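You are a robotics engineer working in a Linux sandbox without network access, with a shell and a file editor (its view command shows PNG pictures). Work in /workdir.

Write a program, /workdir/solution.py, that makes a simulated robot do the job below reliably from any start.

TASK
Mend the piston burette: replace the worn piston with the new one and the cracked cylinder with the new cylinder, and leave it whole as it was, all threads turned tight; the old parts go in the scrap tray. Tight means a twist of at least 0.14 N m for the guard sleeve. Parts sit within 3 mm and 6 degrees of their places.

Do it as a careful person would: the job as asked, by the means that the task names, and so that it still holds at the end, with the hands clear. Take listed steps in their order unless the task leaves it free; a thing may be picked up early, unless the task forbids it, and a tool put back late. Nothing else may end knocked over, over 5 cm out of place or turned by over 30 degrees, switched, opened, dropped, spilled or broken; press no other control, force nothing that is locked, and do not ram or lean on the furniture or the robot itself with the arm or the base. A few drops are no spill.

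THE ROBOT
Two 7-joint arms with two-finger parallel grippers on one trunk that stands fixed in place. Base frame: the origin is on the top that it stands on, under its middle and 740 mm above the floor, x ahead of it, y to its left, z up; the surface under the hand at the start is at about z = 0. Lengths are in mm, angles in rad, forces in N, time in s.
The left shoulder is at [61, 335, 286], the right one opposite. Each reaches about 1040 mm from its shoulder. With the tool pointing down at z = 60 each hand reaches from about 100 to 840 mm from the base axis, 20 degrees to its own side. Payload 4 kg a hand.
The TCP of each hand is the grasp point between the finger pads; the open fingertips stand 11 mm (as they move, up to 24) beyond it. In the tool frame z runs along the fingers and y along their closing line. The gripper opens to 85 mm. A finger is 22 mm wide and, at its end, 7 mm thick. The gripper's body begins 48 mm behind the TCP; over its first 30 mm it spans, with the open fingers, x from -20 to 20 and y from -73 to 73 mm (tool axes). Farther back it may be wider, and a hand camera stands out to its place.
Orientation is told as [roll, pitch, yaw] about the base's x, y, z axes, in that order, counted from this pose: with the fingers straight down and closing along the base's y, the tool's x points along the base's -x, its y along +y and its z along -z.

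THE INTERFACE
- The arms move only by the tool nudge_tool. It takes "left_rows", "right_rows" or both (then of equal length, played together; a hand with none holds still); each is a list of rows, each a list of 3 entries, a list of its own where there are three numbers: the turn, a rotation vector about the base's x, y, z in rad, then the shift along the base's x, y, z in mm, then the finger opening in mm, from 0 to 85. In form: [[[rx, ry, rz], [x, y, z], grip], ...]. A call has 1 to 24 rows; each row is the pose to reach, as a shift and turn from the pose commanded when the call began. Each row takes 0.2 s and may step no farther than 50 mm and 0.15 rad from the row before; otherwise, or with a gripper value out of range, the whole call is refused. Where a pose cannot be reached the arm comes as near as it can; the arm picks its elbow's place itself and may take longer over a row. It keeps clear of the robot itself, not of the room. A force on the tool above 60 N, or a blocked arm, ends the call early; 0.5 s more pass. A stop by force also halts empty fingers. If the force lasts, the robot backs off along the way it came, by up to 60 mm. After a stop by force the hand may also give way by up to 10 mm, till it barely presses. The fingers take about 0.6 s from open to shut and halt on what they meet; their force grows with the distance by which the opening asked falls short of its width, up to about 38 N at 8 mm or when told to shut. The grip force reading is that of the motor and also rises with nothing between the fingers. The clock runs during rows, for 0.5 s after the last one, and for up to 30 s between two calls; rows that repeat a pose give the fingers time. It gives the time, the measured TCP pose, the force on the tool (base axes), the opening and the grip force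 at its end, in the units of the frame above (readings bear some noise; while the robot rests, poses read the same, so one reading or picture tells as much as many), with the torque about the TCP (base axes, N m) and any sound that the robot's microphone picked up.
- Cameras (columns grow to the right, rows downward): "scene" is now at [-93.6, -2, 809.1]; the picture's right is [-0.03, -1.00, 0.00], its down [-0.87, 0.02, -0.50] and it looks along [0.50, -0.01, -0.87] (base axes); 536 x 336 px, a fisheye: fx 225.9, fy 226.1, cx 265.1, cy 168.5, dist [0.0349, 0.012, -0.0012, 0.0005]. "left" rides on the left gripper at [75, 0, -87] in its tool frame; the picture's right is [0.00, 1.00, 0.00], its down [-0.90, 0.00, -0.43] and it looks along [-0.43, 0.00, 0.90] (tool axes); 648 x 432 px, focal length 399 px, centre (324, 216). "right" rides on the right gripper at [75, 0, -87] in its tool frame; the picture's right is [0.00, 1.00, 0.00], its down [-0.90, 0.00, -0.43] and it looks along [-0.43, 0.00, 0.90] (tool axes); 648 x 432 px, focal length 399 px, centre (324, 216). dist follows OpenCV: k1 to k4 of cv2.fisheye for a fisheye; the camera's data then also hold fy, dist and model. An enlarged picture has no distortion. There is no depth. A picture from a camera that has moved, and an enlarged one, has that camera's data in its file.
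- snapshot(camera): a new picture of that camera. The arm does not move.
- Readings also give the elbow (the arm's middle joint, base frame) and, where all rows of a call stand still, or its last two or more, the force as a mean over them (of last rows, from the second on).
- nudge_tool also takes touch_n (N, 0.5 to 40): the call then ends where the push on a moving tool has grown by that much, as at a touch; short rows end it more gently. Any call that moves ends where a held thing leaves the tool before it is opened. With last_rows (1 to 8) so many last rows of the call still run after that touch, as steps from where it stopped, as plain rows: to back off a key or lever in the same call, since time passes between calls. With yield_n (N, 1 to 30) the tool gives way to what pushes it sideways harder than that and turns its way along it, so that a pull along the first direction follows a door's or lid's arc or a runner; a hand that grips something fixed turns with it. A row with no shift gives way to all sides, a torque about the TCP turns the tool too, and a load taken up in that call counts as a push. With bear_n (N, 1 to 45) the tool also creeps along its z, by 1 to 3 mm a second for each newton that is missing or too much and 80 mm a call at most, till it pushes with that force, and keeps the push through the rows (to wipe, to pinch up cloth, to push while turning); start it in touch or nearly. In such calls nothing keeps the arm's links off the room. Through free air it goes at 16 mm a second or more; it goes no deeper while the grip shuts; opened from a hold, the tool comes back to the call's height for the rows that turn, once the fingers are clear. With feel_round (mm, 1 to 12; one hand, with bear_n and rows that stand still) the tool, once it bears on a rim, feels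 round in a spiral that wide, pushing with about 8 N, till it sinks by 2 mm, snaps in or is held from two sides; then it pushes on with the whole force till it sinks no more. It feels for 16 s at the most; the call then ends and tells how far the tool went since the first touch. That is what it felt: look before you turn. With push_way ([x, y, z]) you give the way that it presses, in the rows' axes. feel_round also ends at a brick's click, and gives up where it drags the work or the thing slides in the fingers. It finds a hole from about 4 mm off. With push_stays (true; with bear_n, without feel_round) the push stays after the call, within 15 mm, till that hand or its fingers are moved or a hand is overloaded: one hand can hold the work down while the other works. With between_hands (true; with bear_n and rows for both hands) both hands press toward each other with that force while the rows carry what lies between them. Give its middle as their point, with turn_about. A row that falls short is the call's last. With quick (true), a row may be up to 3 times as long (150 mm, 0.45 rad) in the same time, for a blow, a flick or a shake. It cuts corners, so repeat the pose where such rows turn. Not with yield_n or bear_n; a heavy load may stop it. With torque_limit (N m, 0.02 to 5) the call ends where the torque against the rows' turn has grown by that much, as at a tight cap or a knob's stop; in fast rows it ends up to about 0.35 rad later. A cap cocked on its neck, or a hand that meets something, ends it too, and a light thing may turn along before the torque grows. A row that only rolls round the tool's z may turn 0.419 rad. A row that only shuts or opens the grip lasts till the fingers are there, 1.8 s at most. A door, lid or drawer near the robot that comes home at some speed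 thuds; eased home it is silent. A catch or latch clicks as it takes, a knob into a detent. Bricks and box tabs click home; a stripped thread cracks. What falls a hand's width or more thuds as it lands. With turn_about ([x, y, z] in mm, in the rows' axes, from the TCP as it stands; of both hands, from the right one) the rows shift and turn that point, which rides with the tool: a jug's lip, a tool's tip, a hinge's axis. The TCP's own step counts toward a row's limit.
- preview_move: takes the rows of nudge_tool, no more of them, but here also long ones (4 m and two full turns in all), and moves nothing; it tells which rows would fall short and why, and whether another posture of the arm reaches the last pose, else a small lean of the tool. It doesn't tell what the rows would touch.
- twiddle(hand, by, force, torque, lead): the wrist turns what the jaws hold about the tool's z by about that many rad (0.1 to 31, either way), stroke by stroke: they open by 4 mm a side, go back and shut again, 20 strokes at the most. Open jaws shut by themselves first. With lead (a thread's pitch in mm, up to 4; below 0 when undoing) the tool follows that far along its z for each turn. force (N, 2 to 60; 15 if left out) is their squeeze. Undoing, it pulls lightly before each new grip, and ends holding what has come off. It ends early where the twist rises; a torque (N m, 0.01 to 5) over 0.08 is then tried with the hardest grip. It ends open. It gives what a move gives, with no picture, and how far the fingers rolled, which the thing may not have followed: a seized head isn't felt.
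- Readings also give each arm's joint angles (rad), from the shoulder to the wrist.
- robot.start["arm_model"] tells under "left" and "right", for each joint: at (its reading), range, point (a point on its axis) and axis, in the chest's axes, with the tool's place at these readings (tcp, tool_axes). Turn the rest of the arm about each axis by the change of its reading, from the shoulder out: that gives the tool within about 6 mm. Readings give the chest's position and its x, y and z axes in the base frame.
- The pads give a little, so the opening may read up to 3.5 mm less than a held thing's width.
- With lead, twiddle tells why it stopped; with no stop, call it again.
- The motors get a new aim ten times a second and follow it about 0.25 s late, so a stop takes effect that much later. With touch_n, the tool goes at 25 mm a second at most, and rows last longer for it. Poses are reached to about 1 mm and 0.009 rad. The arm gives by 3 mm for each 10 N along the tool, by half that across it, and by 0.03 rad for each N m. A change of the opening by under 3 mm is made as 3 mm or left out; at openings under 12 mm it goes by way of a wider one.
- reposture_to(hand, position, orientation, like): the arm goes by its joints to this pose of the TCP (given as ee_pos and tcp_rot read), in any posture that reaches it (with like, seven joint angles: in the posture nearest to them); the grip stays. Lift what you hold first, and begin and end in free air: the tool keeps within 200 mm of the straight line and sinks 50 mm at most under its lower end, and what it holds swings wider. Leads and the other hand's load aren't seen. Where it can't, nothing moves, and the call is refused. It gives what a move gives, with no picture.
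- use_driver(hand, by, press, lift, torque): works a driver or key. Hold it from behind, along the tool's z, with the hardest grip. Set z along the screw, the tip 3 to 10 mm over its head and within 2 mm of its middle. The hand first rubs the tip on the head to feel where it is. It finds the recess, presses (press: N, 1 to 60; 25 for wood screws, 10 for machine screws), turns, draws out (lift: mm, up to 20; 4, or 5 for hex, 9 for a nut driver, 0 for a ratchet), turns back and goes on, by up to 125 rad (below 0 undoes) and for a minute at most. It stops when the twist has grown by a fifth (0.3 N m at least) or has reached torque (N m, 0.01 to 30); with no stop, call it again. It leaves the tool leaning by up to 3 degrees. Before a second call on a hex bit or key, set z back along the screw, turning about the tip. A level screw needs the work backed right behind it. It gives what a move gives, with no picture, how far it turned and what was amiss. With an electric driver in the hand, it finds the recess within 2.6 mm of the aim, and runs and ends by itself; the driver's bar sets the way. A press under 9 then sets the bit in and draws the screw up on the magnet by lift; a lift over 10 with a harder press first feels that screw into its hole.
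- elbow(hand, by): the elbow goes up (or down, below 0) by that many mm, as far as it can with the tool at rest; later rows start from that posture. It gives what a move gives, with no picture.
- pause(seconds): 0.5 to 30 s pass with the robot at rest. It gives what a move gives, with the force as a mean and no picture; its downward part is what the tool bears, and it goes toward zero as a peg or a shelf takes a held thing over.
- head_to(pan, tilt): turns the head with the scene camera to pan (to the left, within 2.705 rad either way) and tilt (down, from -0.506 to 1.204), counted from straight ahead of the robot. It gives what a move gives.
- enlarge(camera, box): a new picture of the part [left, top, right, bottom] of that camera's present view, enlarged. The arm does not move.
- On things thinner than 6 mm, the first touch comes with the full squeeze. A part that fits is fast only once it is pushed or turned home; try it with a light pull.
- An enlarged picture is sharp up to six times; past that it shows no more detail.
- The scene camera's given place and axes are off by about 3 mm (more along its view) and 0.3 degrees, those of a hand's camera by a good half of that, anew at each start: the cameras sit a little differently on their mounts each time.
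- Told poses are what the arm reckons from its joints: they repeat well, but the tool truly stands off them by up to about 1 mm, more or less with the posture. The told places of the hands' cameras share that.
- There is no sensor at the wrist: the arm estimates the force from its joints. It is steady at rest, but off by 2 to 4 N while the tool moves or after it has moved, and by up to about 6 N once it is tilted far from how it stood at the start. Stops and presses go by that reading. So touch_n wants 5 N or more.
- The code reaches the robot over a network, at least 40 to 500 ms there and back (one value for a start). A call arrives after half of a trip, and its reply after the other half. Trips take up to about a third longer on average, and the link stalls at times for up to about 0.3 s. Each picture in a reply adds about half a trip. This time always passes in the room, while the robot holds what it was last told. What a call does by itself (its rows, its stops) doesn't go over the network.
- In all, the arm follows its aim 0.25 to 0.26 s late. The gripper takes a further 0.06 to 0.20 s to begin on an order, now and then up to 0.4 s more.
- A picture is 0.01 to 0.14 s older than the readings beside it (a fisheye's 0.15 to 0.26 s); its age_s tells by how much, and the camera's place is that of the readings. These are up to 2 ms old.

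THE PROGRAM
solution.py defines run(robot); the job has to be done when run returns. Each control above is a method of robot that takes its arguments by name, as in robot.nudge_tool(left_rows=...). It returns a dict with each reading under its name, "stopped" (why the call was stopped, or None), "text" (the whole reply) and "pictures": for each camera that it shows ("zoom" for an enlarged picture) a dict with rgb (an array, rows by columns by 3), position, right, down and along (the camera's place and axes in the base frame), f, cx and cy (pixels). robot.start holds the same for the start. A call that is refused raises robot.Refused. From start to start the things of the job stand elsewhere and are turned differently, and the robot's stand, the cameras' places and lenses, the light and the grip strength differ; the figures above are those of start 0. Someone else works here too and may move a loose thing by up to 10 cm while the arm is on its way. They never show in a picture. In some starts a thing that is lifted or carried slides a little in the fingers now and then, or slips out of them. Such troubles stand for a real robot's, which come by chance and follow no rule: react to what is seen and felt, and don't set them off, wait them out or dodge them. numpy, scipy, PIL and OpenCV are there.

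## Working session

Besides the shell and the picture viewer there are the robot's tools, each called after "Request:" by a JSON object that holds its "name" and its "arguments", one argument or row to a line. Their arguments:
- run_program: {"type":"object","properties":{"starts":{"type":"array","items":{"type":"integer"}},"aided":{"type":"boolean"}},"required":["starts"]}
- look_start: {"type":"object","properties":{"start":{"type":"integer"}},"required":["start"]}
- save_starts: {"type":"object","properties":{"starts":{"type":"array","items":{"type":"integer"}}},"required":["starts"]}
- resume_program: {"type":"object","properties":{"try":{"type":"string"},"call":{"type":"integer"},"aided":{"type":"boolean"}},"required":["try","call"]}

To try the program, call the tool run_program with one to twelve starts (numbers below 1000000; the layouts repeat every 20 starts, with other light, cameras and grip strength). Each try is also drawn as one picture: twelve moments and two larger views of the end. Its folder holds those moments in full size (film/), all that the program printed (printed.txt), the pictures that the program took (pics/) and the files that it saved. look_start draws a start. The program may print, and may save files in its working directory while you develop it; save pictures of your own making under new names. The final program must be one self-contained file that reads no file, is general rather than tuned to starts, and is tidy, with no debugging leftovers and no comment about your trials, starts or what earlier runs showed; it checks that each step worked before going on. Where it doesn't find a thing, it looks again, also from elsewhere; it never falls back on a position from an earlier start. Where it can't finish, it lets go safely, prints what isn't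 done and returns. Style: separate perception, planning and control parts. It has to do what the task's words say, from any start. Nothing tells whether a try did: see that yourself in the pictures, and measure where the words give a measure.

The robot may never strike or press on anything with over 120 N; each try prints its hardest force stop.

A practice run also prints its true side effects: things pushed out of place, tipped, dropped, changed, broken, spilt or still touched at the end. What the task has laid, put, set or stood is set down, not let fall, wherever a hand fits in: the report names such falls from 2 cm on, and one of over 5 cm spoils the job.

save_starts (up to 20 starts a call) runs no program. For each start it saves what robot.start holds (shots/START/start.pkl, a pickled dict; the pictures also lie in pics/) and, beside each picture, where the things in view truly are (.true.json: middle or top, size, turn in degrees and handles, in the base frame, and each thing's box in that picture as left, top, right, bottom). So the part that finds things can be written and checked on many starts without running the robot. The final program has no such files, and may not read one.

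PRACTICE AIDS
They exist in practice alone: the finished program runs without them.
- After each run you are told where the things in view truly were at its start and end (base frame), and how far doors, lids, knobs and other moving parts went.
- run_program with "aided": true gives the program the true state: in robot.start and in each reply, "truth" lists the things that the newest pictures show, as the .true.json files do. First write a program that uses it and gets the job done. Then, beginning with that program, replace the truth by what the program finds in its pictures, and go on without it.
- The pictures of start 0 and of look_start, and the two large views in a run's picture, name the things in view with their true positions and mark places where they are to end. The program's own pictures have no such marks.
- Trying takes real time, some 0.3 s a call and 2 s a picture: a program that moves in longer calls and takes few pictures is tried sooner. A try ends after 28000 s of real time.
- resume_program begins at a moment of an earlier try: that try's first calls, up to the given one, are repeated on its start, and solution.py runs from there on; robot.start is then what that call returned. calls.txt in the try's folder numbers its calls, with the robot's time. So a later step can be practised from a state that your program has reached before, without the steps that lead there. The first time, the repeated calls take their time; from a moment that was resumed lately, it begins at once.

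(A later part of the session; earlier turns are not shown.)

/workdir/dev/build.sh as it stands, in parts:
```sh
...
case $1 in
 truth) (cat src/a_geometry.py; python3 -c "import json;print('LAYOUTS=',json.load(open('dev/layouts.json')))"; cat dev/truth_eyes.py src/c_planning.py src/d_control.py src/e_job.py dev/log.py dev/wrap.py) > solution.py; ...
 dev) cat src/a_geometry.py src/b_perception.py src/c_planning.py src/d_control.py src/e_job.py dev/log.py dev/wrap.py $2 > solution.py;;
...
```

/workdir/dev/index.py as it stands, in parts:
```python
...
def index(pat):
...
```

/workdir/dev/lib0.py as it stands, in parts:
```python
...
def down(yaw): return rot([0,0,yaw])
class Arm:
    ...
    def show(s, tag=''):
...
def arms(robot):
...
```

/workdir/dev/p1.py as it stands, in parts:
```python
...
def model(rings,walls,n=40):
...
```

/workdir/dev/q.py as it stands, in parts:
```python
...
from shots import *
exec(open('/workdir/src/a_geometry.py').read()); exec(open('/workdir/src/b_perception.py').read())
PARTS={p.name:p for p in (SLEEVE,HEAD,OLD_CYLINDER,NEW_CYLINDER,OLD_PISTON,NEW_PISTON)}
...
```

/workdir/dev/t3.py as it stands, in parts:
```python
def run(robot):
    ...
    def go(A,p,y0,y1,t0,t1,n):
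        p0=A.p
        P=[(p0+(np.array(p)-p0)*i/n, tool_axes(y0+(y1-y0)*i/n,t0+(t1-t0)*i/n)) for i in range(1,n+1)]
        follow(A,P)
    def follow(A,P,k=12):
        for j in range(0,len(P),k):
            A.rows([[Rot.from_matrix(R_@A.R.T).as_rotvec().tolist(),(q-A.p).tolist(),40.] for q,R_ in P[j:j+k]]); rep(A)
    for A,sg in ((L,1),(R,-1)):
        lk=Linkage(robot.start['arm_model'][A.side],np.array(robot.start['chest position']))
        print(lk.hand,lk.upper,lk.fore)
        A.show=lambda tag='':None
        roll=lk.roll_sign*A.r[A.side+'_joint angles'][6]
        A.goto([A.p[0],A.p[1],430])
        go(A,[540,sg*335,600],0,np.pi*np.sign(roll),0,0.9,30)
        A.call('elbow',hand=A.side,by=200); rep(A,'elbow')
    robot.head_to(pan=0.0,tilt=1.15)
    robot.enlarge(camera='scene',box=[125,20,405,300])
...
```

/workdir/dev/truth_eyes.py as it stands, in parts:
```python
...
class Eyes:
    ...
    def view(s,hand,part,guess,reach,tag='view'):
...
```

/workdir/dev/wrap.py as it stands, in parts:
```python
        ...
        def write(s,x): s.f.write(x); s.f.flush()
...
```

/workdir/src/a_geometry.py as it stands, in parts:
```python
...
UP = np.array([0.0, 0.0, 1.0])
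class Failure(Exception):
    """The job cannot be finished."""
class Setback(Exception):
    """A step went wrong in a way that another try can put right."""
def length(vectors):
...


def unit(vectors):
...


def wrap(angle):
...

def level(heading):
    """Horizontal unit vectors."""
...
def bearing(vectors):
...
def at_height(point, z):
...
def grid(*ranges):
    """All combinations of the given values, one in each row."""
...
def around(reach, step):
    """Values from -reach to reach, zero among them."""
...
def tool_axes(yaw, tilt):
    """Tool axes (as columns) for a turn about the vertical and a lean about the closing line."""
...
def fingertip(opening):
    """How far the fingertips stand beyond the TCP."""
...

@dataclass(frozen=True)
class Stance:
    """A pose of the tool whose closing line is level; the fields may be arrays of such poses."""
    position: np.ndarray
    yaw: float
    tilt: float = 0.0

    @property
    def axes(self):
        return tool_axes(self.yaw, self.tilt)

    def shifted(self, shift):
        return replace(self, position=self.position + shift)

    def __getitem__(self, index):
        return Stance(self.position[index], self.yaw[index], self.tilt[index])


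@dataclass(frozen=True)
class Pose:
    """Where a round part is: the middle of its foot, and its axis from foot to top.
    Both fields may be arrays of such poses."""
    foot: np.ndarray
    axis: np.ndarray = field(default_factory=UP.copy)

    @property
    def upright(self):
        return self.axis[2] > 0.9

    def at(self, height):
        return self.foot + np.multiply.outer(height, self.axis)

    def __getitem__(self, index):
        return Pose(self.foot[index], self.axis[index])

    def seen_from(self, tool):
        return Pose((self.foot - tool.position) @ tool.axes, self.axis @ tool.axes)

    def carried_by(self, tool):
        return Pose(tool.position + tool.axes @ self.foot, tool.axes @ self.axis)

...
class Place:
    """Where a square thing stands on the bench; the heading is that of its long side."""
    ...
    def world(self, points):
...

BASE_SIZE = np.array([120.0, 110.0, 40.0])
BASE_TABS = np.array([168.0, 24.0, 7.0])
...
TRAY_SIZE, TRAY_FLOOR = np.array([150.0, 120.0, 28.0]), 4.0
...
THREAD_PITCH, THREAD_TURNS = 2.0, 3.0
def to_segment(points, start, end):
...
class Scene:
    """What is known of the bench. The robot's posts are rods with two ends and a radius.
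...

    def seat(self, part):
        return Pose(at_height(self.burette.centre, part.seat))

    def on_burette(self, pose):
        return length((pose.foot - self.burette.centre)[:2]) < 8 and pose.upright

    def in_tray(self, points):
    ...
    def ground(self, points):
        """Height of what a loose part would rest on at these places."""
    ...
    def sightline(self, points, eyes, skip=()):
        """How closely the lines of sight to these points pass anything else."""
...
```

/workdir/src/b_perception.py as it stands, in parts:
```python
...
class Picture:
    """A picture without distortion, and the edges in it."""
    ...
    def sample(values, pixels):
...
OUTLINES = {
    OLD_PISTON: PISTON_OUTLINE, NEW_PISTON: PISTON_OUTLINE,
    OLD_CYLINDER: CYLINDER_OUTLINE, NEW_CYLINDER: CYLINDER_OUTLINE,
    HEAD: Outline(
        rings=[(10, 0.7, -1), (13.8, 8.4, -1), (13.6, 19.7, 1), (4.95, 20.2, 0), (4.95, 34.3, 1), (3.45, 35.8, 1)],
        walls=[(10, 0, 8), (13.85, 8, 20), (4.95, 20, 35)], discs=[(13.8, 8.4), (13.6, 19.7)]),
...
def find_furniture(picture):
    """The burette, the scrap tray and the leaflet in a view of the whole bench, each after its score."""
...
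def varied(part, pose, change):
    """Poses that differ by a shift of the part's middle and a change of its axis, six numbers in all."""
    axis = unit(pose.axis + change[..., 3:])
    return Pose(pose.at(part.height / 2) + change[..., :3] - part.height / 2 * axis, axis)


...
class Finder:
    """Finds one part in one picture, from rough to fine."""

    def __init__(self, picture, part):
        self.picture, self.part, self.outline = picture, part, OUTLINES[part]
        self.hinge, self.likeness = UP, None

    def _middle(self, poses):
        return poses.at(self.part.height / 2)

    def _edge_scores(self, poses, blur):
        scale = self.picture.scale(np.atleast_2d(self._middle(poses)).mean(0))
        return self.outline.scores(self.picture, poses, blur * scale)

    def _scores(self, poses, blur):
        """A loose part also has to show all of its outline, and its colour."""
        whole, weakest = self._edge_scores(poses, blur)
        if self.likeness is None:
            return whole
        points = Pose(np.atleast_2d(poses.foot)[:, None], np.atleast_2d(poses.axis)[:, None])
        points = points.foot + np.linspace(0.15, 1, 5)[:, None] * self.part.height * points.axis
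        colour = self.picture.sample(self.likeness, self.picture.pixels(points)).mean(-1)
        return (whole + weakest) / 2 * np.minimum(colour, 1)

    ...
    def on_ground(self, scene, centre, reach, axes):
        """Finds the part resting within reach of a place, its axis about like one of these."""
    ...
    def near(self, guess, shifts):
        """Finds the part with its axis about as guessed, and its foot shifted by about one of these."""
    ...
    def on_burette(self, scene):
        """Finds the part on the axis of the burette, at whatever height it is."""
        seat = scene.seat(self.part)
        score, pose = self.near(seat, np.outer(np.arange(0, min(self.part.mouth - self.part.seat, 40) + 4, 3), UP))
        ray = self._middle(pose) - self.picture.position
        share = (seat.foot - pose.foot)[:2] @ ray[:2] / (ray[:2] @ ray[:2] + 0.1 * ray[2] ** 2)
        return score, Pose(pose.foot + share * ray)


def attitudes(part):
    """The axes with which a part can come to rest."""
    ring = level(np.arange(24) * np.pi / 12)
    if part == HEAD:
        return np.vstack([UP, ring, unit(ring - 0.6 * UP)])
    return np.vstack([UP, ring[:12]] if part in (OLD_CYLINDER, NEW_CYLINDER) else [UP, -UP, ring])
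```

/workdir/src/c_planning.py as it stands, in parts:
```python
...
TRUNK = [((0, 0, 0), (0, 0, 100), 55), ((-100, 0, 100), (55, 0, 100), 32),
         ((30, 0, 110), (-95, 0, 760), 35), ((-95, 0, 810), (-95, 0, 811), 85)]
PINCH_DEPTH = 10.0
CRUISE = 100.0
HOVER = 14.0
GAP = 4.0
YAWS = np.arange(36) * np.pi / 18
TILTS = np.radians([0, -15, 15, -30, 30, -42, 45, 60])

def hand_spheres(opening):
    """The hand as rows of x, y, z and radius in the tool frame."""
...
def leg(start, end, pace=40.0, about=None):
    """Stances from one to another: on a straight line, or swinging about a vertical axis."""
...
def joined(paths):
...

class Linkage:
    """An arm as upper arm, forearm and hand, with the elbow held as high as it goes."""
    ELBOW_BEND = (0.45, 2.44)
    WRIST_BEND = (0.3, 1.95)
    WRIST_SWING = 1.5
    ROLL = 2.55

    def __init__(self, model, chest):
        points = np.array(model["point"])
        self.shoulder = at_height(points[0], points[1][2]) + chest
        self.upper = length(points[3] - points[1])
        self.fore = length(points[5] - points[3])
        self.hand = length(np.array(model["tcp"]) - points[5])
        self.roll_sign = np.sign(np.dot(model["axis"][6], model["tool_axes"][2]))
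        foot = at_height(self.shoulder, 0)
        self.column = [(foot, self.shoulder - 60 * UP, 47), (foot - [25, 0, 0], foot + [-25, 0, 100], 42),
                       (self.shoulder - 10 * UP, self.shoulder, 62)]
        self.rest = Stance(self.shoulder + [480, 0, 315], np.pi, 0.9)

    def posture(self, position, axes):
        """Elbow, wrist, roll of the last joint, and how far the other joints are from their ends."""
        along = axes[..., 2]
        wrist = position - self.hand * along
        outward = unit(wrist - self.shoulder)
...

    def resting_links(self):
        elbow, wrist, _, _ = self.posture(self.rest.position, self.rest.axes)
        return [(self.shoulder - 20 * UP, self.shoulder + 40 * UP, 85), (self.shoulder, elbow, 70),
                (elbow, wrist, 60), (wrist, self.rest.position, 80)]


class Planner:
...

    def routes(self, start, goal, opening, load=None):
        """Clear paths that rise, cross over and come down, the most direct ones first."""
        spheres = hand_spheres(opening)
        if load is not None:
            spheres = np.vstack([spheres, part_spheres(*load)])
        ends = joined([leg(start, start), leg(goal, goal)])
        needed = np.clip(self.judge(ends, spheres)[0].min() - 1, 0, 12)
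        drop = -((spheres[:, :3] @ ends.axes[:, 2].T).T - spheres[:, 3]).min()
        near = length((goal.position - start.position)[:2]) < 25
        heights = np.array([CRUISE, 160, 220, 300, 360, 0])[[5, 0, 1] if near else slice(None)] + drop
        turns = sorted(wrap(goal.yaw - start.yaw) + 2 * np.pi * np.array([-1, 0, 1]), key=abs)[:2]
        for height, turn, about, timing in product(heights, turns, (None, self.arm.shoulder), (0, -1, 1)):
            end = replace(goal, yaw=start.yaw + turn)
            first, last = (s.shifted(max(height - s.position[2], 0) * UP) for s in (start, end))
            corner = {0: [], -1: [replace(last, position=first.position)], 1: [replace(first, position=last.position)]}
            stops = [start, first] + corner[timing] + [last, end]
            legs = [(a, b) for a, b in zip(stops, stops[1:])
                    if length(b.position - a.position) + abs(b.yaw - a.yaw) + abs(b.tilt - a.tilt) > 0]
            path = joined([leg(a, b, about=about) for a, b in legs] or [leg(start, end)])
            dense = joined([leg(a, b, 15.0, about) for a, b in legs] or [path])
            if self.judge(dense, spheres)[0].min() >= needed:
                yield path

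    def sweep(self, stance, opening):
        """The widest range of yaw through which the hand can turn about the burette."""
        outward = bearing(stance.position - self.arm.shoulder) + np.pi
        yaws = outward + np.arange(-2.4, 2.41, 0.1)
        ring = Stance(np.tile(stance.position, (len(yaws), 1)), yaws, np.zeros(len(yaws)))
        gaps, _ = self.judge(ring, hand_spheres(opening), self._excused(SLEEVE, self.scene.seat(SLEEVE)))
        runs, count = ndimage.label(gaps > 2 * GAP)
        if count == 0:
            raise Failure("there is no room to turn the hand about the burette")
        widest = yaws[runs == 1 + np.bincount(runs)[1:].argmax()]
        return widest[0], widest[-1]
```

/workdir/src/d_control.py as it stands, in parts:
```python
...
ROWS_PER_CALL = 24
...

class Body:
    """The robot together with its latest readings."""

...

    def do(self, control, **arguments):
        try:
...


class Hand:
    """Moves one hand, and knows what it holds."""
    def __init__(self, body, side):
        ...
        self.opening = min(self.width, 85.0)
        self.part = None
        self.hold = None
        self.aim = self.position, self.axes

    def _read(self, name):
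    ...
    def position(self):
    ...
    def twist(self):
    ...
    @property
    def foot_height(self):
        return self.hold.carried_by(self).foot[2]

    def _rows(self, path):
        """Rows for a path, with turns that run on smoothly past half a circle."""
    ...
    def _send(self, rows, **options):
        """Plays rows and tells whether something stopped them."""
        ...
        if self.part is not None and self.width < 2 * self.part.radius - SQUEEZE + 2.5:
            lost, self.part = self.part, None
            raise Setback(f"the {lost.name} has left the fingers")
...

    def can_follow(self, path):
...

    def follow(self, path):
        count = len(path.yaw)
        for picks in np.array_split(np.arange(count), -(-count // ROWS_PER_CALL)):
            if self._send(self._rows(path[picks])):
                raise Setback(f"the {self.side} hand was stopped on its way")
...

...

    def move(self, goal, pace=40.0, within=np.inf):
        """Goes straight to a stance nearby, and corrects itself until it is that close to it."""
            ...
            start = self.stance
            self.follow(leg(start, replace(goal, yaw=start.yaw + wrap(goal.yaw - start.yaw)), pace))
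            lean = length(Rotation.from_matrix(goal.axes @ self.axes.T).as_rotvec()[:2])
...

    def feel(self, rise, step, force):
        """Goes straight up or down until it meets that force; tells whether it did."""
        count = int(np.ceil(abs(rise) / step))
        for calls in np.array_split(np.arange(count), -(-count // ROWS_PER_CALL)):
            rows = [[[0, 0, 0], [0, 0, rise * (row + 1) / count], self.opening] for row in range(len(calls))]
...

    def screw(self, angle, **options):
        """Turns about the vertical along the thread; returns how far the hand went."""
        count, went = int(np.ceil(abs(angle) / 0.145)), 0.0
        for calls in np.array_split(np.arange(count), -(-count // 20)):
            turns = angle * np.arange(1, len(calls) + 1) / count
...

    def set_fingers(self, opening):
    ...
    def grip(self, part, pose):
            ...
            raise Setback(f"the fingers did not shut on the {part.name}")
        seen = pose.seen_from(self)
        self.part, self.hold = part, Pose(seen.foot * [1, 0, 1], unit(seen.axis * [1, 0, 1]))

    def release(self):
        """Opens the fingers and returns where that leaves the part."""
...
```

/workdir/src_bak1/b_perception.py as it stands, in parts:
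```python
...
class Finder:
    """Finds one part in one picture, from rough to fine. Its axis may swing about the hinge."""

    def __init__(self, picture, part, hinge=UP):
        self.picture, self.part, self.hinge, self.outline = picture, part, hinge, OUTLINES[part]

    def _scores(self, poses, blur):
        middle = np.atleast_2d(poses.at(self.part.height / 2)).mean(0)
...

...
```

```bash
cd /workdir; python3 - <<'E'
a=open('src/a_geometry.py').read()
i=a.index('@dataclass(frozen=True)\nclass Part:'); j=a.index('BASE_SIZE =')
a=a[:i]+'''@dataclass(frozen=True)
class Part:
    """A round part. Its seat and its mouths are heights of its foot above the bench: when it is home,
    and wherever it has to find a way in as it goes on. The pinch is measured from its foot."""
    name: str
    radius: float
    height: float
    seat: float
    mouths: tuple
    pinch: float

    @property
    def opening(self):
        return 2 * self.radius + 16.0

    def middle(self, pose):
        return pose.at(self.height / 2)

    def depth(self, lean):
        """How far it reaches below its middle when it leans that far from upright."""
        return abs(np.cos(lean)) * self.height / 2 + abs(np.sin(lean)) * self.radius


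SLEEVE = Part("guard sleeve", 25.0, 89.0, 47.0, (143.0, 59.0), 71.0)
HEAD = Part("valve head", 14.0, 36.0, 107.0, (115.0,), 21.0)
OLD_CYLINDER = Part("cracked cylinder", 13.0, 70.0, 45.0, (87.0,), 55.0)
NEW_CYLINDER = replace(OLD_CYLINDER, name="new cylinder")
OLD_PISTON = Part("worn piston", 10.0, 26.0, 61.0, (75.0,), 20.0)
NEW_PISTON = replace(OLD_PISTON, name="new piston")
CYLINDERS = (OLD_CYLINDER, NEW_CYLINDER)

'''+a[j:]
a=a.replace('''    @property
    def upright(self):
        return self.axis[2] > 0.9
''','''    @property
    def lean(self):
        return np.arctan2(length(self.axis[:2]), self.axis[2])

    @property
    def standing(self):
        return abs(self.axis[2]) > 0.9
''')
a=a.replace("[:2]) < 8 and pose.upright","[:2]) < 8 and pose.lean < 0.3")
open('src/a_geometry.py','w').write(a)

b=open('src/b_perception.py').read()
b=b.replace('''    def _middle(self, poses):
        return poses.at(self.part.height / 2)

''','').replace('self._middle(','self.part.middle(')
b=b.replace("return Pose(pose.at(part.height / 2) + change","return Pose(part.middle(pose) + change")
b=b.replace('''    def __init__(self, picture, part):
        self.picture, self.part, self.outline = picture, part, OUTLINES[part]
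        self.hinge, self.likeness = UP, None
''','''    def __init__(self, picture, part, hinge=UP):
        self.picture, self.part, self.hinge = picture, part, hinge
        self.outline, self.likeness = OUTLINES[part], None
''').replace('"""Finds one part in one picture, from rough to fine."""','"""Finds one part in one picture, from rough to fine. Its axis may swing about the hinge."""')
b=b.replace('''        points = Pose(np.atleast_2d(poses.foot)[:, None], np.atleast_2d(poses.axis)[:, None])
        points = points.foot + np.linspace(0.15, 1, 5)[:, None] * self.part.height * points.axis
        colour = self.picture.sample(self.likeness, self.picture.pixels(points)).mean(-1)
''','''        points = poses.at(np.linspace(0.15, 1, 5) * self.part.height).reshape(5, -1, 3)
        colour = self.picture.sample(self.likeness, self.picture.pixels(points)).mean(0)
''')
b=b.replace("min(self.part.mouth - self.part.seat, 40)","min(self.part.mouths[-1] - self.part.seat, 40)")
b=b.replace("part in (OLD_CYLINDER, NEW_CYLINDER) else","part in CYLINDERS else")
b+='''

class Lens:
    """Where a camera sits on what carries it, and in which pixels things show before enlarging."""

    def __init__(self, data, position, axes):
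        self.mount = (data["position"] - position) @ axes
        self.axes = axes.T @ np.stack([data["right"], data["down"], data["along"]], -1)
        self.focal, self.middle = data["f"], np.array([data["cx"], data["cy"]])
        self.size, self.fisheye = np.array(data["rgb"].shape[1::-1]), data.get("model") == "fisheye"

    def box(self, points, margin, aspect):
        """The part of the view that shows these points of the carrier's frame, and a margin round them."""
        local = (points - self.mount) @ self.axes
        angle = np.arctan2(length(local[:, :2]), local[:, 2])[:, None]
        pixels = self.middle + self.focal * unit(local[:, :2]) * (angle if self.fisheye else np.tan(angle))
        spread = self.focal * margin / (length(local) if self.fisheye else local[:, 2])[:, None]
        low, high = (pixels - spread).min(0), (pixels + spread).max(0)
        half = np.clip(((high - low) / [2 * aspect, 2]).max(), 40, self.size[1] / 2) * np.array([aspect, 1])
        centre = np.clip((low + high) / 2, half, self.size - half)
        return np.r_[centre - half, centre + half].round().astype(int).tolist()


class Eyes:
    """Takes pictures and tells what they show."""
    HEAD_TILT = 1.15
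    OVERVIEW = (-140, -148, 140, 132)
    FURNITURE_SEEN = 0.65
    SEEN, FOUND = 0.27, 0.42
    TILE = 140.0

    def __init__(self, robot, hands):
        self.robot, self.head, self.head_offset = robot, None, np.zeros(3)
        self.lenses = {hand: Lens(robot.start["pictures"][hand.side], hand.position, hand.axes) for hand in hands}

    def _enlarged(self, camera, box):
        return self.robot.enlarge(camera=camera, box=box)["pictures"]["zoom"]

    def _turn_head(self, pan):
        self.robot.head_to(pan=pan, tilt=self.HEAD_TILT)
        self.head = Lens(self.robot.snapshot(camera="scene")["pictures"]["scene"], np.zeros(3), np.eye(3))

    def _from_hand(self, hand, part, pose, reach):
        lens = self.lenses[hand]
        box = lens.box(pose.seen_from(hand).at(np.array([0, part.height])), part.radius + reach, 1.5)
        return Picture({**self._enlarged(hand.side, box), "position": hand.position + hand.axes @ lens.mount})

    def furniture(self):
        """The places of the burette, the scrap tray and the leaflet."""
        best = 3 * [(0.0, None)]
        for pan in (0.0, 0.5, -0.5):
            self._turn_head(pan)
            box = (np.tile(self.head.middle, 2) + self.OVERVIEW).round().astype(int).tolist()
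            found = find_furniture(Picture(self._enlarged("scene", box)))
            best = [max(fits, key=lambda fit: fit[0]) for fits in zip(best, found)]
            if min(score for score, _ in best) > self.FURNITURE_SEEN:
                break
        if min(score for score, _ in best[:2]) < self.FURNITURE_SEEN - 0.15:
            raise Failure("the burette and the scrap tray cannot both be seen")
        if pan != 0:
            self._turn_head(0.0)
        return [place for _, place in best]

    def glimpse(self, part, place, axes, scene):
        """The best match for a part that the head camera sees round a place, after its score."""
        box = self.head.box(place + np.outer([0, part.height], UP), self.TILE + 35, 1.0)
        picture = Picture(self._enlarged("scene", box), self.head_offset)
        return Finder(picture, part).on_ground(scene, place, self.TILE + 10, axes)

    def sight(self, hand, part, guess, scene, axes=None):
        """The pose of a part that rests close to the guess, or None."""
        finder = Finder(self._from_hand(hand, part, guess, 12), part)
        if scene.on_burette(guess):
            score, pose = finder.on_burette(scene)
        else:
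            score, pose = finder.on_ground(scene, part.middle(guess), 12, [guess.axis] if axes is None else axes)
        return pose if score > self.SEEN else None

    def spot(self, hand, part, place, axes, scene):
        """The pose of a loose part anywhere round a place, or None."""
        finder = Finder(self._from_hand(hand, part, Pose(place), 110), part)
        score, pose = finder.on_ground(scene, place, 120, axes)
        if score < self.SEEN:
            return None
        finder = Finder(self._from_hand(hand, part, pose, 12), part)
        score, pose = finder.on_ground(scene, part.middle(pose), 16, axes)
        return pose if score > self.FOUND else None

    def grip(self, hand):
        """The pose of the held part in the tool frame, or None."""
        guess = hand.hold.carried_by(hand)
        finder = Finder(self._from_hand(hand, hand.part, guess, 8), hand.part, hinge=hand.axes[:, 1])
        score, pose = finder.near(guess, grid(around(9, 3), [0], around(9, 3)) @ hand.axes.T)
        return pose.seen_from(hand) if score > self.SEEN else None

    def sleeve_view(self, hand, guess):
        """Where the foot of the sleeve seems to be, from where that is seen, and the tool's axes; or None."""
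        picture = self._from_hand(hand, SLEEVE, guess, 20)
        score, pose = Finder(picture, SLEEVE).near(guess, grid(around(24, 4), around(24, 4), [0]))
        return (pose.foot, picture.position, hand.axes) if score > self.FOUND else None

    def calibrate(self, hand, views, seat):
        """From views of the sleeve: corrects the cameras' places, and tells how far the seat is off."""
        rows, misses = [np.eye(3, 5) / 2], [np.zeros(3)]
        for foot, eye, axes in views:
            ray = unit(foot + SLEEVE.height / 2 * UP - eye)
            weight = 4 * np.eye(3) - 3 * np.outer(ray, ray)
            rows.append(weight @ np.hstack([-axes, np.eye(3, 2)]))
            misses.append(weight @ (foot - seat.foot))
        solution = np.linalg.lstsq(np.vstack(rows), np.concatenate(misses), rcond=None)[0]
        self.lenses[hand].mount += solution[:3]
        self.head_offset = at_height(solution[3:], 0)
        return self.head_offset
'''
open('src/b_perception.py','w').write(b)

c=open('src/c_planning.py').read()
c=c.replace('''PINCH_DEPTH = 10.0
''','''CAMERA = np.array([75.0, 0.0, -87.0])
BENCH, TRAY, BURETTE = "on the bench", "in the scrap tray", "on the burette"
PINCH_DEPTH = 10.0
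''')
c=c.replace("TILTS = np.radians([0, -15, 15, -30, 30, -42, 45, 60])","TILTS = np.radians([0, -15, 15, -30, 30, -42, 45, 60, 70])\nLYING = (np.pi / 2, -np.pi / 2)")
c=c.replace('''    ROLL = 2.55
''','''    ROLL = 2.55
    REST_JOINTS = [0.0, -0.15, 0.0, 1.42, 0.0, 0.97, 0.0]
''').replace('''        self.roll_sign = np.sign(np.dot(model["axis"][6], model["tool_axes"][2]))
''','')
c=c.replace('''class Linkage:''','''def pinching(part, pose, yaw, tilt, ground):
    """The stance in which the fingers take a part, as low as the ground lets them."""
    point = pose.at(part.height - part.pinch if pose.axis[2] < -0.9 else part.pinch)
    pad = (fingertip(2 * part.radius) - PINCH_DEPTH) * np.cos(tilt) + 11 * abs(np.sin(tilt))
    point[2] = max(point[2], ground + pad + 2.5)
    return Stance(point - PINCH_DEPTH * tool_axes(yaw, tilt)[..., 2], yaw, tilt + 0 * yaw)


def setting(part, hold, place, yaw, lean):
    """The stance in which a held part rests on a place, leaning that far from upright."""
    tilt = wrap(np.arctan2(hold.axis[0], -hold.axis[2]) + lean)
    return Stance(place + part.depth(lean) * UP - tool_axes(yaw, tilt) @ part.middle(hold), yaw, tilt + 0 * yaw)


class Linkage:''')
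c=c.replace('''        self.rest = Stance(self.shoulder + [480, 0, 315], np.pi, 0.9)
''','''        self.rest = Stance(self.shoulder + [480, 0, 315], np.pi, 0.9)
        self.resting_elbow, wrist, _, _ = self.posture(self.rest.position, self.rest.axes)
        self.resting_links = [(self.shoulder - 20 * UP, self.shoulder + 40 * UP, 75),
                              (self.shoulder, self.resting_elbow, 65),
                              (self.resting_elbow, wrist, 60), (wrist, self.rest.position, 80)]
''')
i=c.index('    def resting_links(self):'); j=c.index('    def routes(self')
c=c[:i].rstrip()+'''


@dataclass(frozen=True)
class Spots:
    """Places where a part may be put, a cost for each, and the leans at which it may rest there."""
    region: str
    places: np.ndarray
    costs: np.ndarray
    leans: tuple = (0.0,)


class Planner:
    """Chooses stances and paths for one arm while the other one rests."""

    def __init__(self, scene, arm, other):
        self.scene, self.arm, self.other = scene, arm, other

    def distance(self, points, skip=()):
        to_arm = np.min([to_segment(points, a, b) - radius for a, b, radius in self.other.resting_links], axis=0)
        return np.minimum(to_arm, self.scene.distance(points, skip))

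    def judge(self, stances, spheres, skip=()):
        """For each stance: its clearance (below zero if the arm cannot take it), and a cost."""
        axes = stances.axes
        elbow, wrist, roll, slack = self.arm.posture(stances.position, axes)
        forearm = wrist[:, None] + np.linspace(0.2, 1, 5)[:, None] * (elbow - wrist)[:, None]
        centres = stances.position[:, None] + spheres[:, :3] @ axes.transpose(0, 2, 1)
        centres, radii = np.hstack([centres, forearm]), np.r_[spheres[:, 3], np.full(5, 48.0)]
        possible = (slack > 0) & (np.abs(roll) < self.arm.ROLL) & ((centres[..., 2] - radii).min(-1) > 1.5)
        gaps = np.full(centres.shape[:2], -1.0)
        gaps[possible] = self.distance(centres[possible], skip) - radii
        cost = np.exp(-gaps.clip(0) / 10).sum(-1) + 0.15 * roll ** 2 + 2 * np.exp(-8 * slack.clip(0))
        return gaps.min(-1), cost

    def ranked(self, stances, opening, rise, skip, target, extra_cost=0.0):
        """Those stances that can be entered from straight above, the best one first.
        It counts for a stance if the camera sees the target from up there."""
        spheres = hand_spheres(opening + 2)
        judged = [self.judge(stances.shifted(share * rise * UP), spheres, skip) for share in (0, 0.5, 1)]
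        eyes = stances.position + rise * UP + stances.axes @ CAMERA
        hidden = np.exp(-self.scene.sightline(np.broadcast_to(target, eyes.shape), eyes, skip).clip(-4) / 4)
        cost = judged[0][1] + judged[2][1] + 10 * hidden + extra_cost
        clear = (np.min([gap for gap, _ in judged], axis=0) > GAP) & np.isfinite(cost)
        return [stances[index] for index in np.argsort(cost) if clear[index]]

    def _excused(self, part, pose):
        """What the fingers may come close to when they are at this part."""
        if not self.scene.on_burette(pose):
            return [part]
        return [part, "boss"] + [other for other, at in self.scene.parts.items() if self.scene.on_burette(at)]

    def rise(self, part, pose):
        """How far above its place the hand hovers, so that both it and the part are free."""
        top = part.height - part.pinch if pose.standing else part.radius
        travel = part.mouths[0] - part.seat if self.scene.on_burette(pose) else 0
        return max(top + 18, travel) + HOVER

    def views(self, place):
        """Stances from which the camera looks at a place and all round it."""
        yaws, tilts = grid(YAWS, TILTS[:7]).T
        target = place + 15 * UP
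        stances = Stance(target - 170 * tool_axes(yaws, tilts)[..., 2], yaws, tilts)
        return self.ranked(stances, 85.0, 0.0, (), target, 2 * tilts ** 2)

    def grasps(self, part, pose, yaws, tilt):
        """Those stances with these yaws that can pinch a part."""
        stances = pinching(part, pose, yaws, tilt, self.scene.ground(part.middle(pose)))
        return self.ranked(stances, part.opening, self.rise(part, pose), self._excused(part, pose), part.middle(pose))

    def settings(self, part, hold, spots):
        """A few ways to put the held part on one of the spots: a stance, a lean, and how high to hover."""
        places, yaws = np.repeat(spots.places, len(YAWS), axis=0), np.tile(YAWS, len(spots.places))
        for lean in spots.leans if len(places) else ():
            stances = setting(part, hold, places, yaws, lean)
            pose, cost = hold.carried_by(stances[0]), np.repeat(spots.costs, len(YAWS))
            middles = places + part.depth(lean) * UP
            if not pose.standing:
                ends = middles + np.multiply.outer([-0.5, 0.5], part.height * level(yaws))
                cost = np.where(self.distance(ends, [part]).min(0) > part.radius + GAP, cost, np.inf)
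            rise = self.rise(part, pose)
            for stance in self.ranked(stances, part.opening, rise, self._excused(part, pose), middles, cost)[:12:3]:
                yield stance, lean, rise

    def can_carry(self, part, pose, grasp, spots):
        """Whether the part, taken that way, can be put on one of the spots."""
        others = {other: at for other, at in self.scene.parts.items() if other != part}
        planner = Planner(replace(self.scene, parts=others), self.arm, self.other)
        start, load = grasp.shifted(self.rise(part, pose) * UP), (part, pose.seen_from(grasp))
        return any(next(planner.routes(start, stance.shifted(rise * UP), 2 * part.radius, load), False)
                   for stance, _, rise in islice(planner.settings(*load, spots), 2))

    def ways_to_take(self, part, pose, spots):
        """Poses of the part, each with some grasps in which it can be taken to the spots."""
        poses = [pose]
        if part in CYLINDERS and not pose.standing:
            poses.append(Pose(pose.at(part.height), -pose.axis))
        for tilt, pose in product(TILTS[:1] if spots.region == BURETTE else TILTS, poses):
            for yaws in [YAWS] if pose.standing else bearing(pose.axis) + np.array([[0], [np.pi]]):
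                grasps = self.grasps(part, pose, yaws, tilt)[:9:3]
                if grasps and self.can_carry(part, pose, grasps[0], spots):
                    yield pose, grasps

    def upright_reach(self, places):
        """How far from the ends of its joints the arm is over these places, tool pointing down."""
        return np.min([self.arm.posture(places + z * UP, tool_axes(0.0, 0.0))[3] for z in (30, 200)], axis=0)

    def bench_spots(self, part):
        """Roomy places near the burette where this arm can take a part upright."""
        offsets = grid(around(260, 20), around(260, 20), [0])
        places = self.scene.burette.centre + offsets
        room = self.distance(places + 20 * UP) - part.radius
        overhead = np.min([self.distance(places + z * UP) for z in (150, 250, 350)], axis=0)
        costs = length(offsets) / 100 + 6 * np.exp(-room / 30) + 6 * np.exp(-(overhead - 50) / 30)
        usable = (room > 20) & (overhead > 70) & (length(offsets) < 265) & (places[:, 0] > 70)
        usable &= (self.scene.ground(places) == 0) & (self.upright_reach(places) > 0.05)
        order = np.argsort(costs)
        order = order[usable[order]][:30:2]
        return Spots(BENCH, places[order], costs[order])

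    def tray_spots(self, part):
        """Places in the tray, clear of its walls and of what is in it."""
        places = self.scene.tray.world(grid([-36, -26, 26, 36], [-18, 0, 18], [TRAY_FLOOR]))
        room = self.distance(places + 10 * UP, [part]) - part.radius
        return Spots(TRAY, places[room > 12], 3 * np.exp(-room[room > 12] / 20), (0.0, np.pi) + LYING)

    def stops(self, part, goal):
        """Where to take a part: to its goal, or else to the bench, from where it is easier to take."""
        pose, bench = self.scene.parts[part], self.bench_spots(part)
        if goal == TRAY:
            yield self.tray_spots(part)
        if goal == BURETTE and pose.lean < 0.3:
            yield Spots(BURETTE, self.scene.seat(part).foot[None], np.zeros(1))
        yield bench
        if pose.lean > 0.3:
            yield replace(bench, leans=LYING)

'''+c[j:]
c=c.replace('''        outward = bearing(stance.position - self.arm.shoulder) + np.pi
        yaws = outward + np.arange(-2.4, 2.41, 0.1)
''','''        yaws = bearing(stance.position - self.arm.shoulder) + np.pi + around(2.41, 0.1)
''')
open('src/c_planning.py','w').write(c)

d=open('src/d_control.py').read()
d=d.replace('''    @property
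    def joints(self):
        return self._read("joint angles")
''','''    @property
    def elbow(self):
        return self._read("elbow")
''')
d=d.replace('''    def foot_height(self):
        return self.hold.carried_by(self).foot[2]
''','''    def bottom(self):
        """Height of the held part's underside."""
        pose = self.hold.carried_by(self)
        return self.part.middle(pose)[2] - self.part.depth(0.0 if pose.standing else pose.lean)
''')
d=d.replace('''    def follow(self, path):
        count = len(path.yaw)
        for picks in np.array_split(np.arange(count), -(-count // ROWS_PER_CALL)):
            if self._send(self._rows(path[picks])):''','''    def follow(self, path, **options):
        for picks in batches(len(path.yaw), ROWS_PER_CALL):
            if self._send(self._rows(path[picks]), **options):''')
d=d.replace('''    def move(self, goal, pace=40.0, within=np.inf):''','''    def reposture(self, goal, joints):
        """Goes to a stance through free air, in the posture that is nearest to these joint angles."""
        orientation = Rotation.from_matrix(goal.axes @ tool_axes(0.0, 0.0).T).as_euler("xyz")
        self.body.do("reposture_to", hand=self.side, position=goal.position.tolist(),
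                     orientation=orientation.tolist(), like=joints)
        self.aim = self.position, self.axes

    def move(self, goal, pace=40.0, within=np.inf, **options):''')
d=d.replace("start.yaw)), pace))","start.yaw)), pace), **options)")
d=d.replace('''    def feel(self, rise, step, force):''','''    def lift(self, rise):
        self.move(self.stance.shifted(rise * UP), pace=20)

    def feel(self, rise, step, force):''')
d=d.replace("for calls in np.array_split(np.arange(count), -(-count // ROWS_PER_CALL)):","for calls in batches(count, ROWS_PER_CALL):")
d=d.replace("for calls in np.array_split(np.arange(count), -(-count // 20)):","for calls in batches(count, 20):")
d=d.replace('''    def screw(self, angle, **options):''','''    def press(self, force):
        """Bears down with that force and eases off again, giving way sideways all the while."""
        for bear, rows in ((force, 10), (2, 8)):
            self._send(rows * [[[0, 0, 0], [0, 0, 0], self.opening]], bear_n=bear, yield_n=1)
            self.aim = self.position, self.axes

    def screw(self, angle, **options):''')
d=d.replace('''class Body:''','''def batches(count, size):
    return np.array_split(np.arange(count), -(-count // size))


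class Body:''')
d=d.replace('''        seen = pose.seen_from(self)
        self.part, self.hold = part, Pose(seen.foot * [1, 0, 1], unit(seen.axis * [1, 0, 1]))
''','''        self.part = part
        self.note_hold(pose.seen_from(self))

    def note_hold(self, hold):
        self.hold = Pose(hold.foot * [1, 0, 1], unit(hold.axis * [1, 0, 1]))
''')
open('src/d_control.py','w').write(d)
E
cat > src/e_job.py <<'E'
# ======================================================================================
# The job
# ======================================================================================

TRIES = 10
PROBES = np.vstack([np.zeros((2, 3)), 1.3 * level(np.arange(6) * np.pi / 3), 2.5 * level(np.arange(8) * np.pi / 4)])
LOOSE_FIT = {SLEEVE: THREAD_PITCH * THREAD_TURNS, NEW_CYLINDER: 8.0}
SEATED = 3.0
TIGHT = 0.28


class Job:
    """Takes the burette apart and builds it up again, checking every step."""

    def __init__(self, robot):
        self.body = Body(robot)
        self.hands = [Hand(self.body, side) for side in ("left", "right")]
        chest = np.array(robot.start["chest position"])
        self.arms = {hand: Linkage(robot.start["arm_model"][hand.side], chest) for hand in self.hands}
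        self.eyes = Eyes(robot, self.hands)
        self.scene, self.planners, self.main, self.busy = None, {}, None, None
        self.last_places, self.handled, self.screwed_on = {}, set(), True
        self.steps = [
            ("find the burette", self.survey),
            ("find the new piston", lambda: self.search(NEW_PISTON)),
            ("find the new cylinder", lambda: self.search(NEW_CYLINDER)),
            ("take off the guard sleeve", lambda: self.bring(SLEEVE, BENCH)),
            ("take off the valve head", lambda: self.bring(HEAD, BENCH)),
            ("scrap the cracked cylinder", lambda: self.bring(OLD_CYLINDER, TRAY)),
            ("scrap the worn piston", lambda: self.bring(OLD_PISTON, TRAY)),
            ("fit the new piston", lambda: self.bring(NEW_PISTON, BURETTE)),
            ("fit the new cylinder", lambda: self.bring(NEW_CYLINDER, BURETTE)),
            ("put the valve head back", lambda: self.bring(HEAD, BURETTE)),
            ("screw the guard sleeve on tight", lambda: self.bring(SLEEVE, BURETTE)),
            ("take the hands away", self.rest),
        ]

    # ---------------------------------------------------------------- getting about

    def travel(self, hand, goals, drops=None):
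        """Takes a hand to the first of these stances that it can get to, and from which it can go on
        down by its drop. Returns the number of that stance, or None."""
        if self.busy not in (None, hand):
            self.rest()
        for number, goal in enumerate(goals):
            for path in islice(self.planners[hand].routes(hand.stance, goal, hand.opening, hand.load), 3):
                end = path[-1]
                whole = path if drops is None else joined([path, leg(end, end.shifted(-drops[number] * UP))])
                if hand.can_follow(whole):
                    self.busy = hand
                    hand.follow(path)
                    return number
        return None

    def rest(self):
        """Takes the working hand up and away, with its elbow out of the head camera's view."""
        if self.busy is None:
            return
        hand, arm = self.busy, self.arms[self.busy]
        if self.travel(hand, [arm.rest]) is None:
            raise Setback(f"the {hand.side} hand has no clear way out")
        if length(hand.elbow - arm.resting_elbow) > 60:
            hand.reposture(arm.rest, arm.REST_JOINTS)
        self.busy = None

    # ---------------------------------------------------------------- looking

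    def survey(self):
        for hand in self.hands:
            hand.lift(max(400 - hand.position[2], 0))
            hand.reposture(self.arms[hand].rest, Linkage.REST_JOINTS)
        posts = TRUNK + [post for arm in self.arms.values() for post in arm.column]
        scene = self.scene = Scene(*self.eyes.furniture(), posts)
        for hand, other in (self.hands, self.hands[::-1]):
            self.planners[hand] = Planner(scene, self.arms[hand], self.arms[other])
        self.hands.sort(key=lambda hand: -self.planners[hand].upright_reach(scene.burette.centre))
        self.main = self.hands[0]
        scene.parts = {part: scene.seat(part) for part in (SLEEVE, HEAD, OLD_CYLINDER, OLD_PISTON)}
        scene.shift(self.eyes.calibrate(self.main, self.circle_sleeve(), scene.seat(SLEEVE)))
        self.last_places = {part: scene.burette.centre for part in (NEW_PISTON, NEW_CYLINDER)}

    def circle_sleeve(self):
        """Views of the sleeve from all round, which tell its axis and how the camera sits."""
        hand, seat, views = self.main, self.scene.seat(SLEEVE), []
        for share, rise in ((1.0, 110), (0.7, 45), (0.3, 110), (0.0, 45), (0.5, 70), (0.9, 70), (0.1, 70)):
            over = Stance(seat.at(SLEEVE.pinch + PINCH_DEPTH + rise), 0.0)
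            low, high = self.planners[hand].sweep(over, 85.0)
            yaws = (low + high) / 2 + (share - 0.5) * (high - low) * np.array([1.0, 0.85, 0.7])
            if self.travel(hand, [replace(over, yaw=yaw) for yaw in yaws]) is not None:
                views += filter(None, [self.eyes.sleeve_view(hand, seat)])
            if len(views) == 4:
                return views
        raise Failure("the guard sleeve cannot be made out on the burette")

    def look(self, hand, part):
        """Makes sure that a part is about where it is thought to be, and returns its exact pose."""
        guess = self.scene.parts.pop(part)
        self.last_places[part] = at_height(part.middle(guess), 0)
        pose = self.eyes.sight(hand, part, guess, self.scene)
        if pose is None:
            raise Setback(f"the {part.name} is not where it was")
        self.scene.parts[part] = pose
        return pose

    def likely_places(self, part, axes):
        """Where to look for a part: where it last was, what the head camera hints at, then all over."""
        def spread(step):
            places = last + grid(around(900, step), around(900, step), [0])
            places = places[(places[:, 0] > -100) & (length(places) < 880)]
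            return places[np.argsort(length(places - last), kind="stable")]

        last, doubtful = self.last_places[part], []
        if part in self.handled or len(self.last_places) > 2:
            yield last
        for place in spread(2 * Eyes.TILE)[:12]:
            self.rest()
            score, pose = self.eyes.glimpse(part, place, axes, self.scene)
            if score > Eyes.FOUND:
                yield at_height(part.middle(pose), 0)
            elif score > Eyes.SEEN:
                doubtful.append((score, at_height(part.middle(pose), 0)))
        yield from (place for _, place in sorted(doubtful, key=lambda hint: -hint[0])[:3])
        yield from spread(150)[:40]

    def search(self, part):
        axes = attitudes(part) if part in self.handled else [UP]
        for place in self.likely_places(part, axes):
            pose = self.inspect(part, place, axes)
            if pose is not None:
                self.scene.parts[part] = pose
                return
        raise Failure(f"the {part.name} is nowhere to be seen")

    def inspect(self, part, place, axes):
        """Looks for a part round a place, with whichever hand can get a view of it."""
        place = at_height(place, self.scene.ground(place))
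        for hand in self.hands:
            hand.opening = 85.0 if hand.position[2] > 180 else hand.opening
            if self.travel(hand, self.planners[hand].views(place)[:9:3]) is None:
                continue
            pose = None
            if part in self.handled and length((place - self.scene.burette.centre)[:2]) < 15:
                pose = self.eyes.sight(hand, part, self.scene.seat(part), self.scene)
            return pose or self.eyes.spot(hand, part, place, axes, self.scene)
        return None

    def check_hold(self, hand):
        """Sees whether the held part has slid in the fingers."""
        hand.note_hold(self.eyes.grip(hand) or hand.hold)

    # ---------------------------------------------------------------- moving parts

    def has_arrived(self, part, goal):
        pose = self.scene.parts[part]
        if self.scene.on_burette(pose):
            return goal == BURETTE and pose.foot[2] < part.seat + SEATED
        if goal == TRAY:
            return self.scene.in_tray(part.middle(pose))
        return goal == BENCH and pose.lean < 0.3 and pose.foot[2] < TRAY_FLOOR + 2

    def bring(self, part, goal):
        for _ in range(TRIES):
            try:
                self.stand_down()
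                if part not in self.scene.parts:
                    self.search(part)
                if not self.has_arrived(part, goal):
                    self.put(*self.pick(part, goal))
                if self.has_arrived(part, goal):
                    return
            except Setback as setback:
                print(f"Trying again: {setback}.")
                self.note_loss(part)
        raise Failure(f"the {part.name} could not be brought to rest {goal}")

    def note_loss(self, part):
        if self.busy is not None and self.busy.dropped_at is not None:
            self.last_places[part], self.busy.dropped_at = at_height(self.busy.dropped_at, 0), None

    def stand_down(self):
        """After a setback: stands on the bench what is still held, and takes the fingers clear."""
        hand = self.busy
        if hand is not None and hand.part is not None:
            over_burette = length((hand.position - self.scene.burette.centre)[:2]) < 30
            hand.lift(max((hand.part.mouths[0] if over_burette else 20) + HOVER - hand.bottom, 0))
            self.check_hold(hand)
            self.put(hand, replace(self.planners[self.main].bench_spots(hand.part), leans=(0.0,) + LYING))
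        elif hand is not None and hand.is_down:
            hand.lift(45)
            hand.is_down = False

    def pick(self, part, goal):
        """Takes a part up. Returns the hand that holds it, and the spots that it is bound for."""
        for spots in self.planners[self.main].stops(part, goal):
            for hand in self.hands[:1 if spots.region == BURETTE else 2]:
                planner = self.planners[hand]
                for pose, grasps in planner.ways_to_take(part, self.scene.parts[part], spots):
                    rise, hand.opening = planner.rise(part, pose), part.opening
                    number = self.travel(hand, [grasp.shifted(rise * UP) for grasp in grasps], len(grasps) * [rise])
                    if number is not None:
                        self.scene.parts[part] = pose
                        self.take(hand, part, grasps[number], rise)
                        return hand, spots
        raise Failure(f"no hand can get at the {part.name}")

    def take(self, hand, part, grasp, rise):
        """From above a part: looks, closes in, grips it and lifts it."""
        planned = self.scene.parts[part]
        pose = self.look(hand, part)
        mounted = self.scene.on_burette(pose)
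        if mounted:
            pose = Pose(at_height(self.scene.burette.centre, planned.foot[2]))
        elif length(part.middle(pose) - part.middle(planned)) > 8 or pose.axis @ planned.axis < 0.98:
            raise Setback(f"the {part.name} is not quite where it was")
        yaw = grasp.yaw + (0 if pose.standing else wrap(bearing(pose.axis) - bearing(planned.axis)))
        grasp = pinching(part, pose, yaw, grasp.tilt, self.scene.ground(part.middle(pose)))
        hand.move(grasp.shifted(rise * UP))
        self.handled.add(part)
        hand.is_down = True
        hand.move(grasp, pace=10, within=0.8, touch_n=15)
        if part == SLEEVE and self.screwed_on:
            self.unscrew(hand)
        else:
            hand.grip(part, pose)
        del self.scene.parts[part]
        if mounted and hand.feel(14, 2.0, 40):
            hand.feel(30, 2.0, 40)
        hand.move(grasp.shifted(rise * UP) if part != SLEEVE else replace(grasp.shifted(rise * UP), yaw=hand.stance.yaw), pace=20)
        hand.is_down = False
        self.check_hold(hand)

    def put(self, hand, spots):
        """Carries the held part to one of the spots, sets it down there, and looks how it rests."""
        part = hand.part
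        for stance, lean, rise in self.planners[hand].settings(part, hand.hold, spots):
            if self.travel(hand, [stance.shifted(rise * UP)], [rise]) is not None:
                break
        else:
            raise Setback(f"there is no way to put the {part.name} {spots.region}")
        place = part.middle(hand.hold.carried_by(stance)) - part.depth(lean) * UP
        hand.is_down = True
        if spots.region == BURETTE:
            self.fit(hand, part, stance.yaw)
        else:
            self.set_down(hand, part, place, stance.yaw, lean)
        hand.lift(self.planners[hand].rise(part, Pose(np.zeros(3), self.scene.parts[part].axis)))
        hand.is_down = False
        self.look(hand, part)

    def aim(self, hand, place, yaw, lean, within):
        """Brings the held part to where it would rest on that place."""
        self.check_hold(hand)
        hand.move(setting(hand.part, hand.hold, place, yaw, lean), pace=10, within=within, touch_n=15)

    def lower(self, hand, height):
        """Lowers the held part until it rests; tells whether that is at the given height."""
        for _ in range(3):
            if hand.bottom > height + 14:
                hand.feel(height + 8 - hand.bottom, 4.0, 14)
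            hand.feel(min(height - hand.bottom, 0) - 7, 1.2, 8)
            if hand.bottom < height + 2:
                return True
        return False

    def set_down(self, hand, part, place, yaw, lean):
        self.aim(hand, place + 8 * UP, yaw, lean, within=2.0)
        if not self.lower(hand, place[2]) and hand.bottom > place[2] + 7:
            raise Setback(f"something is in the way of the {part.name}")
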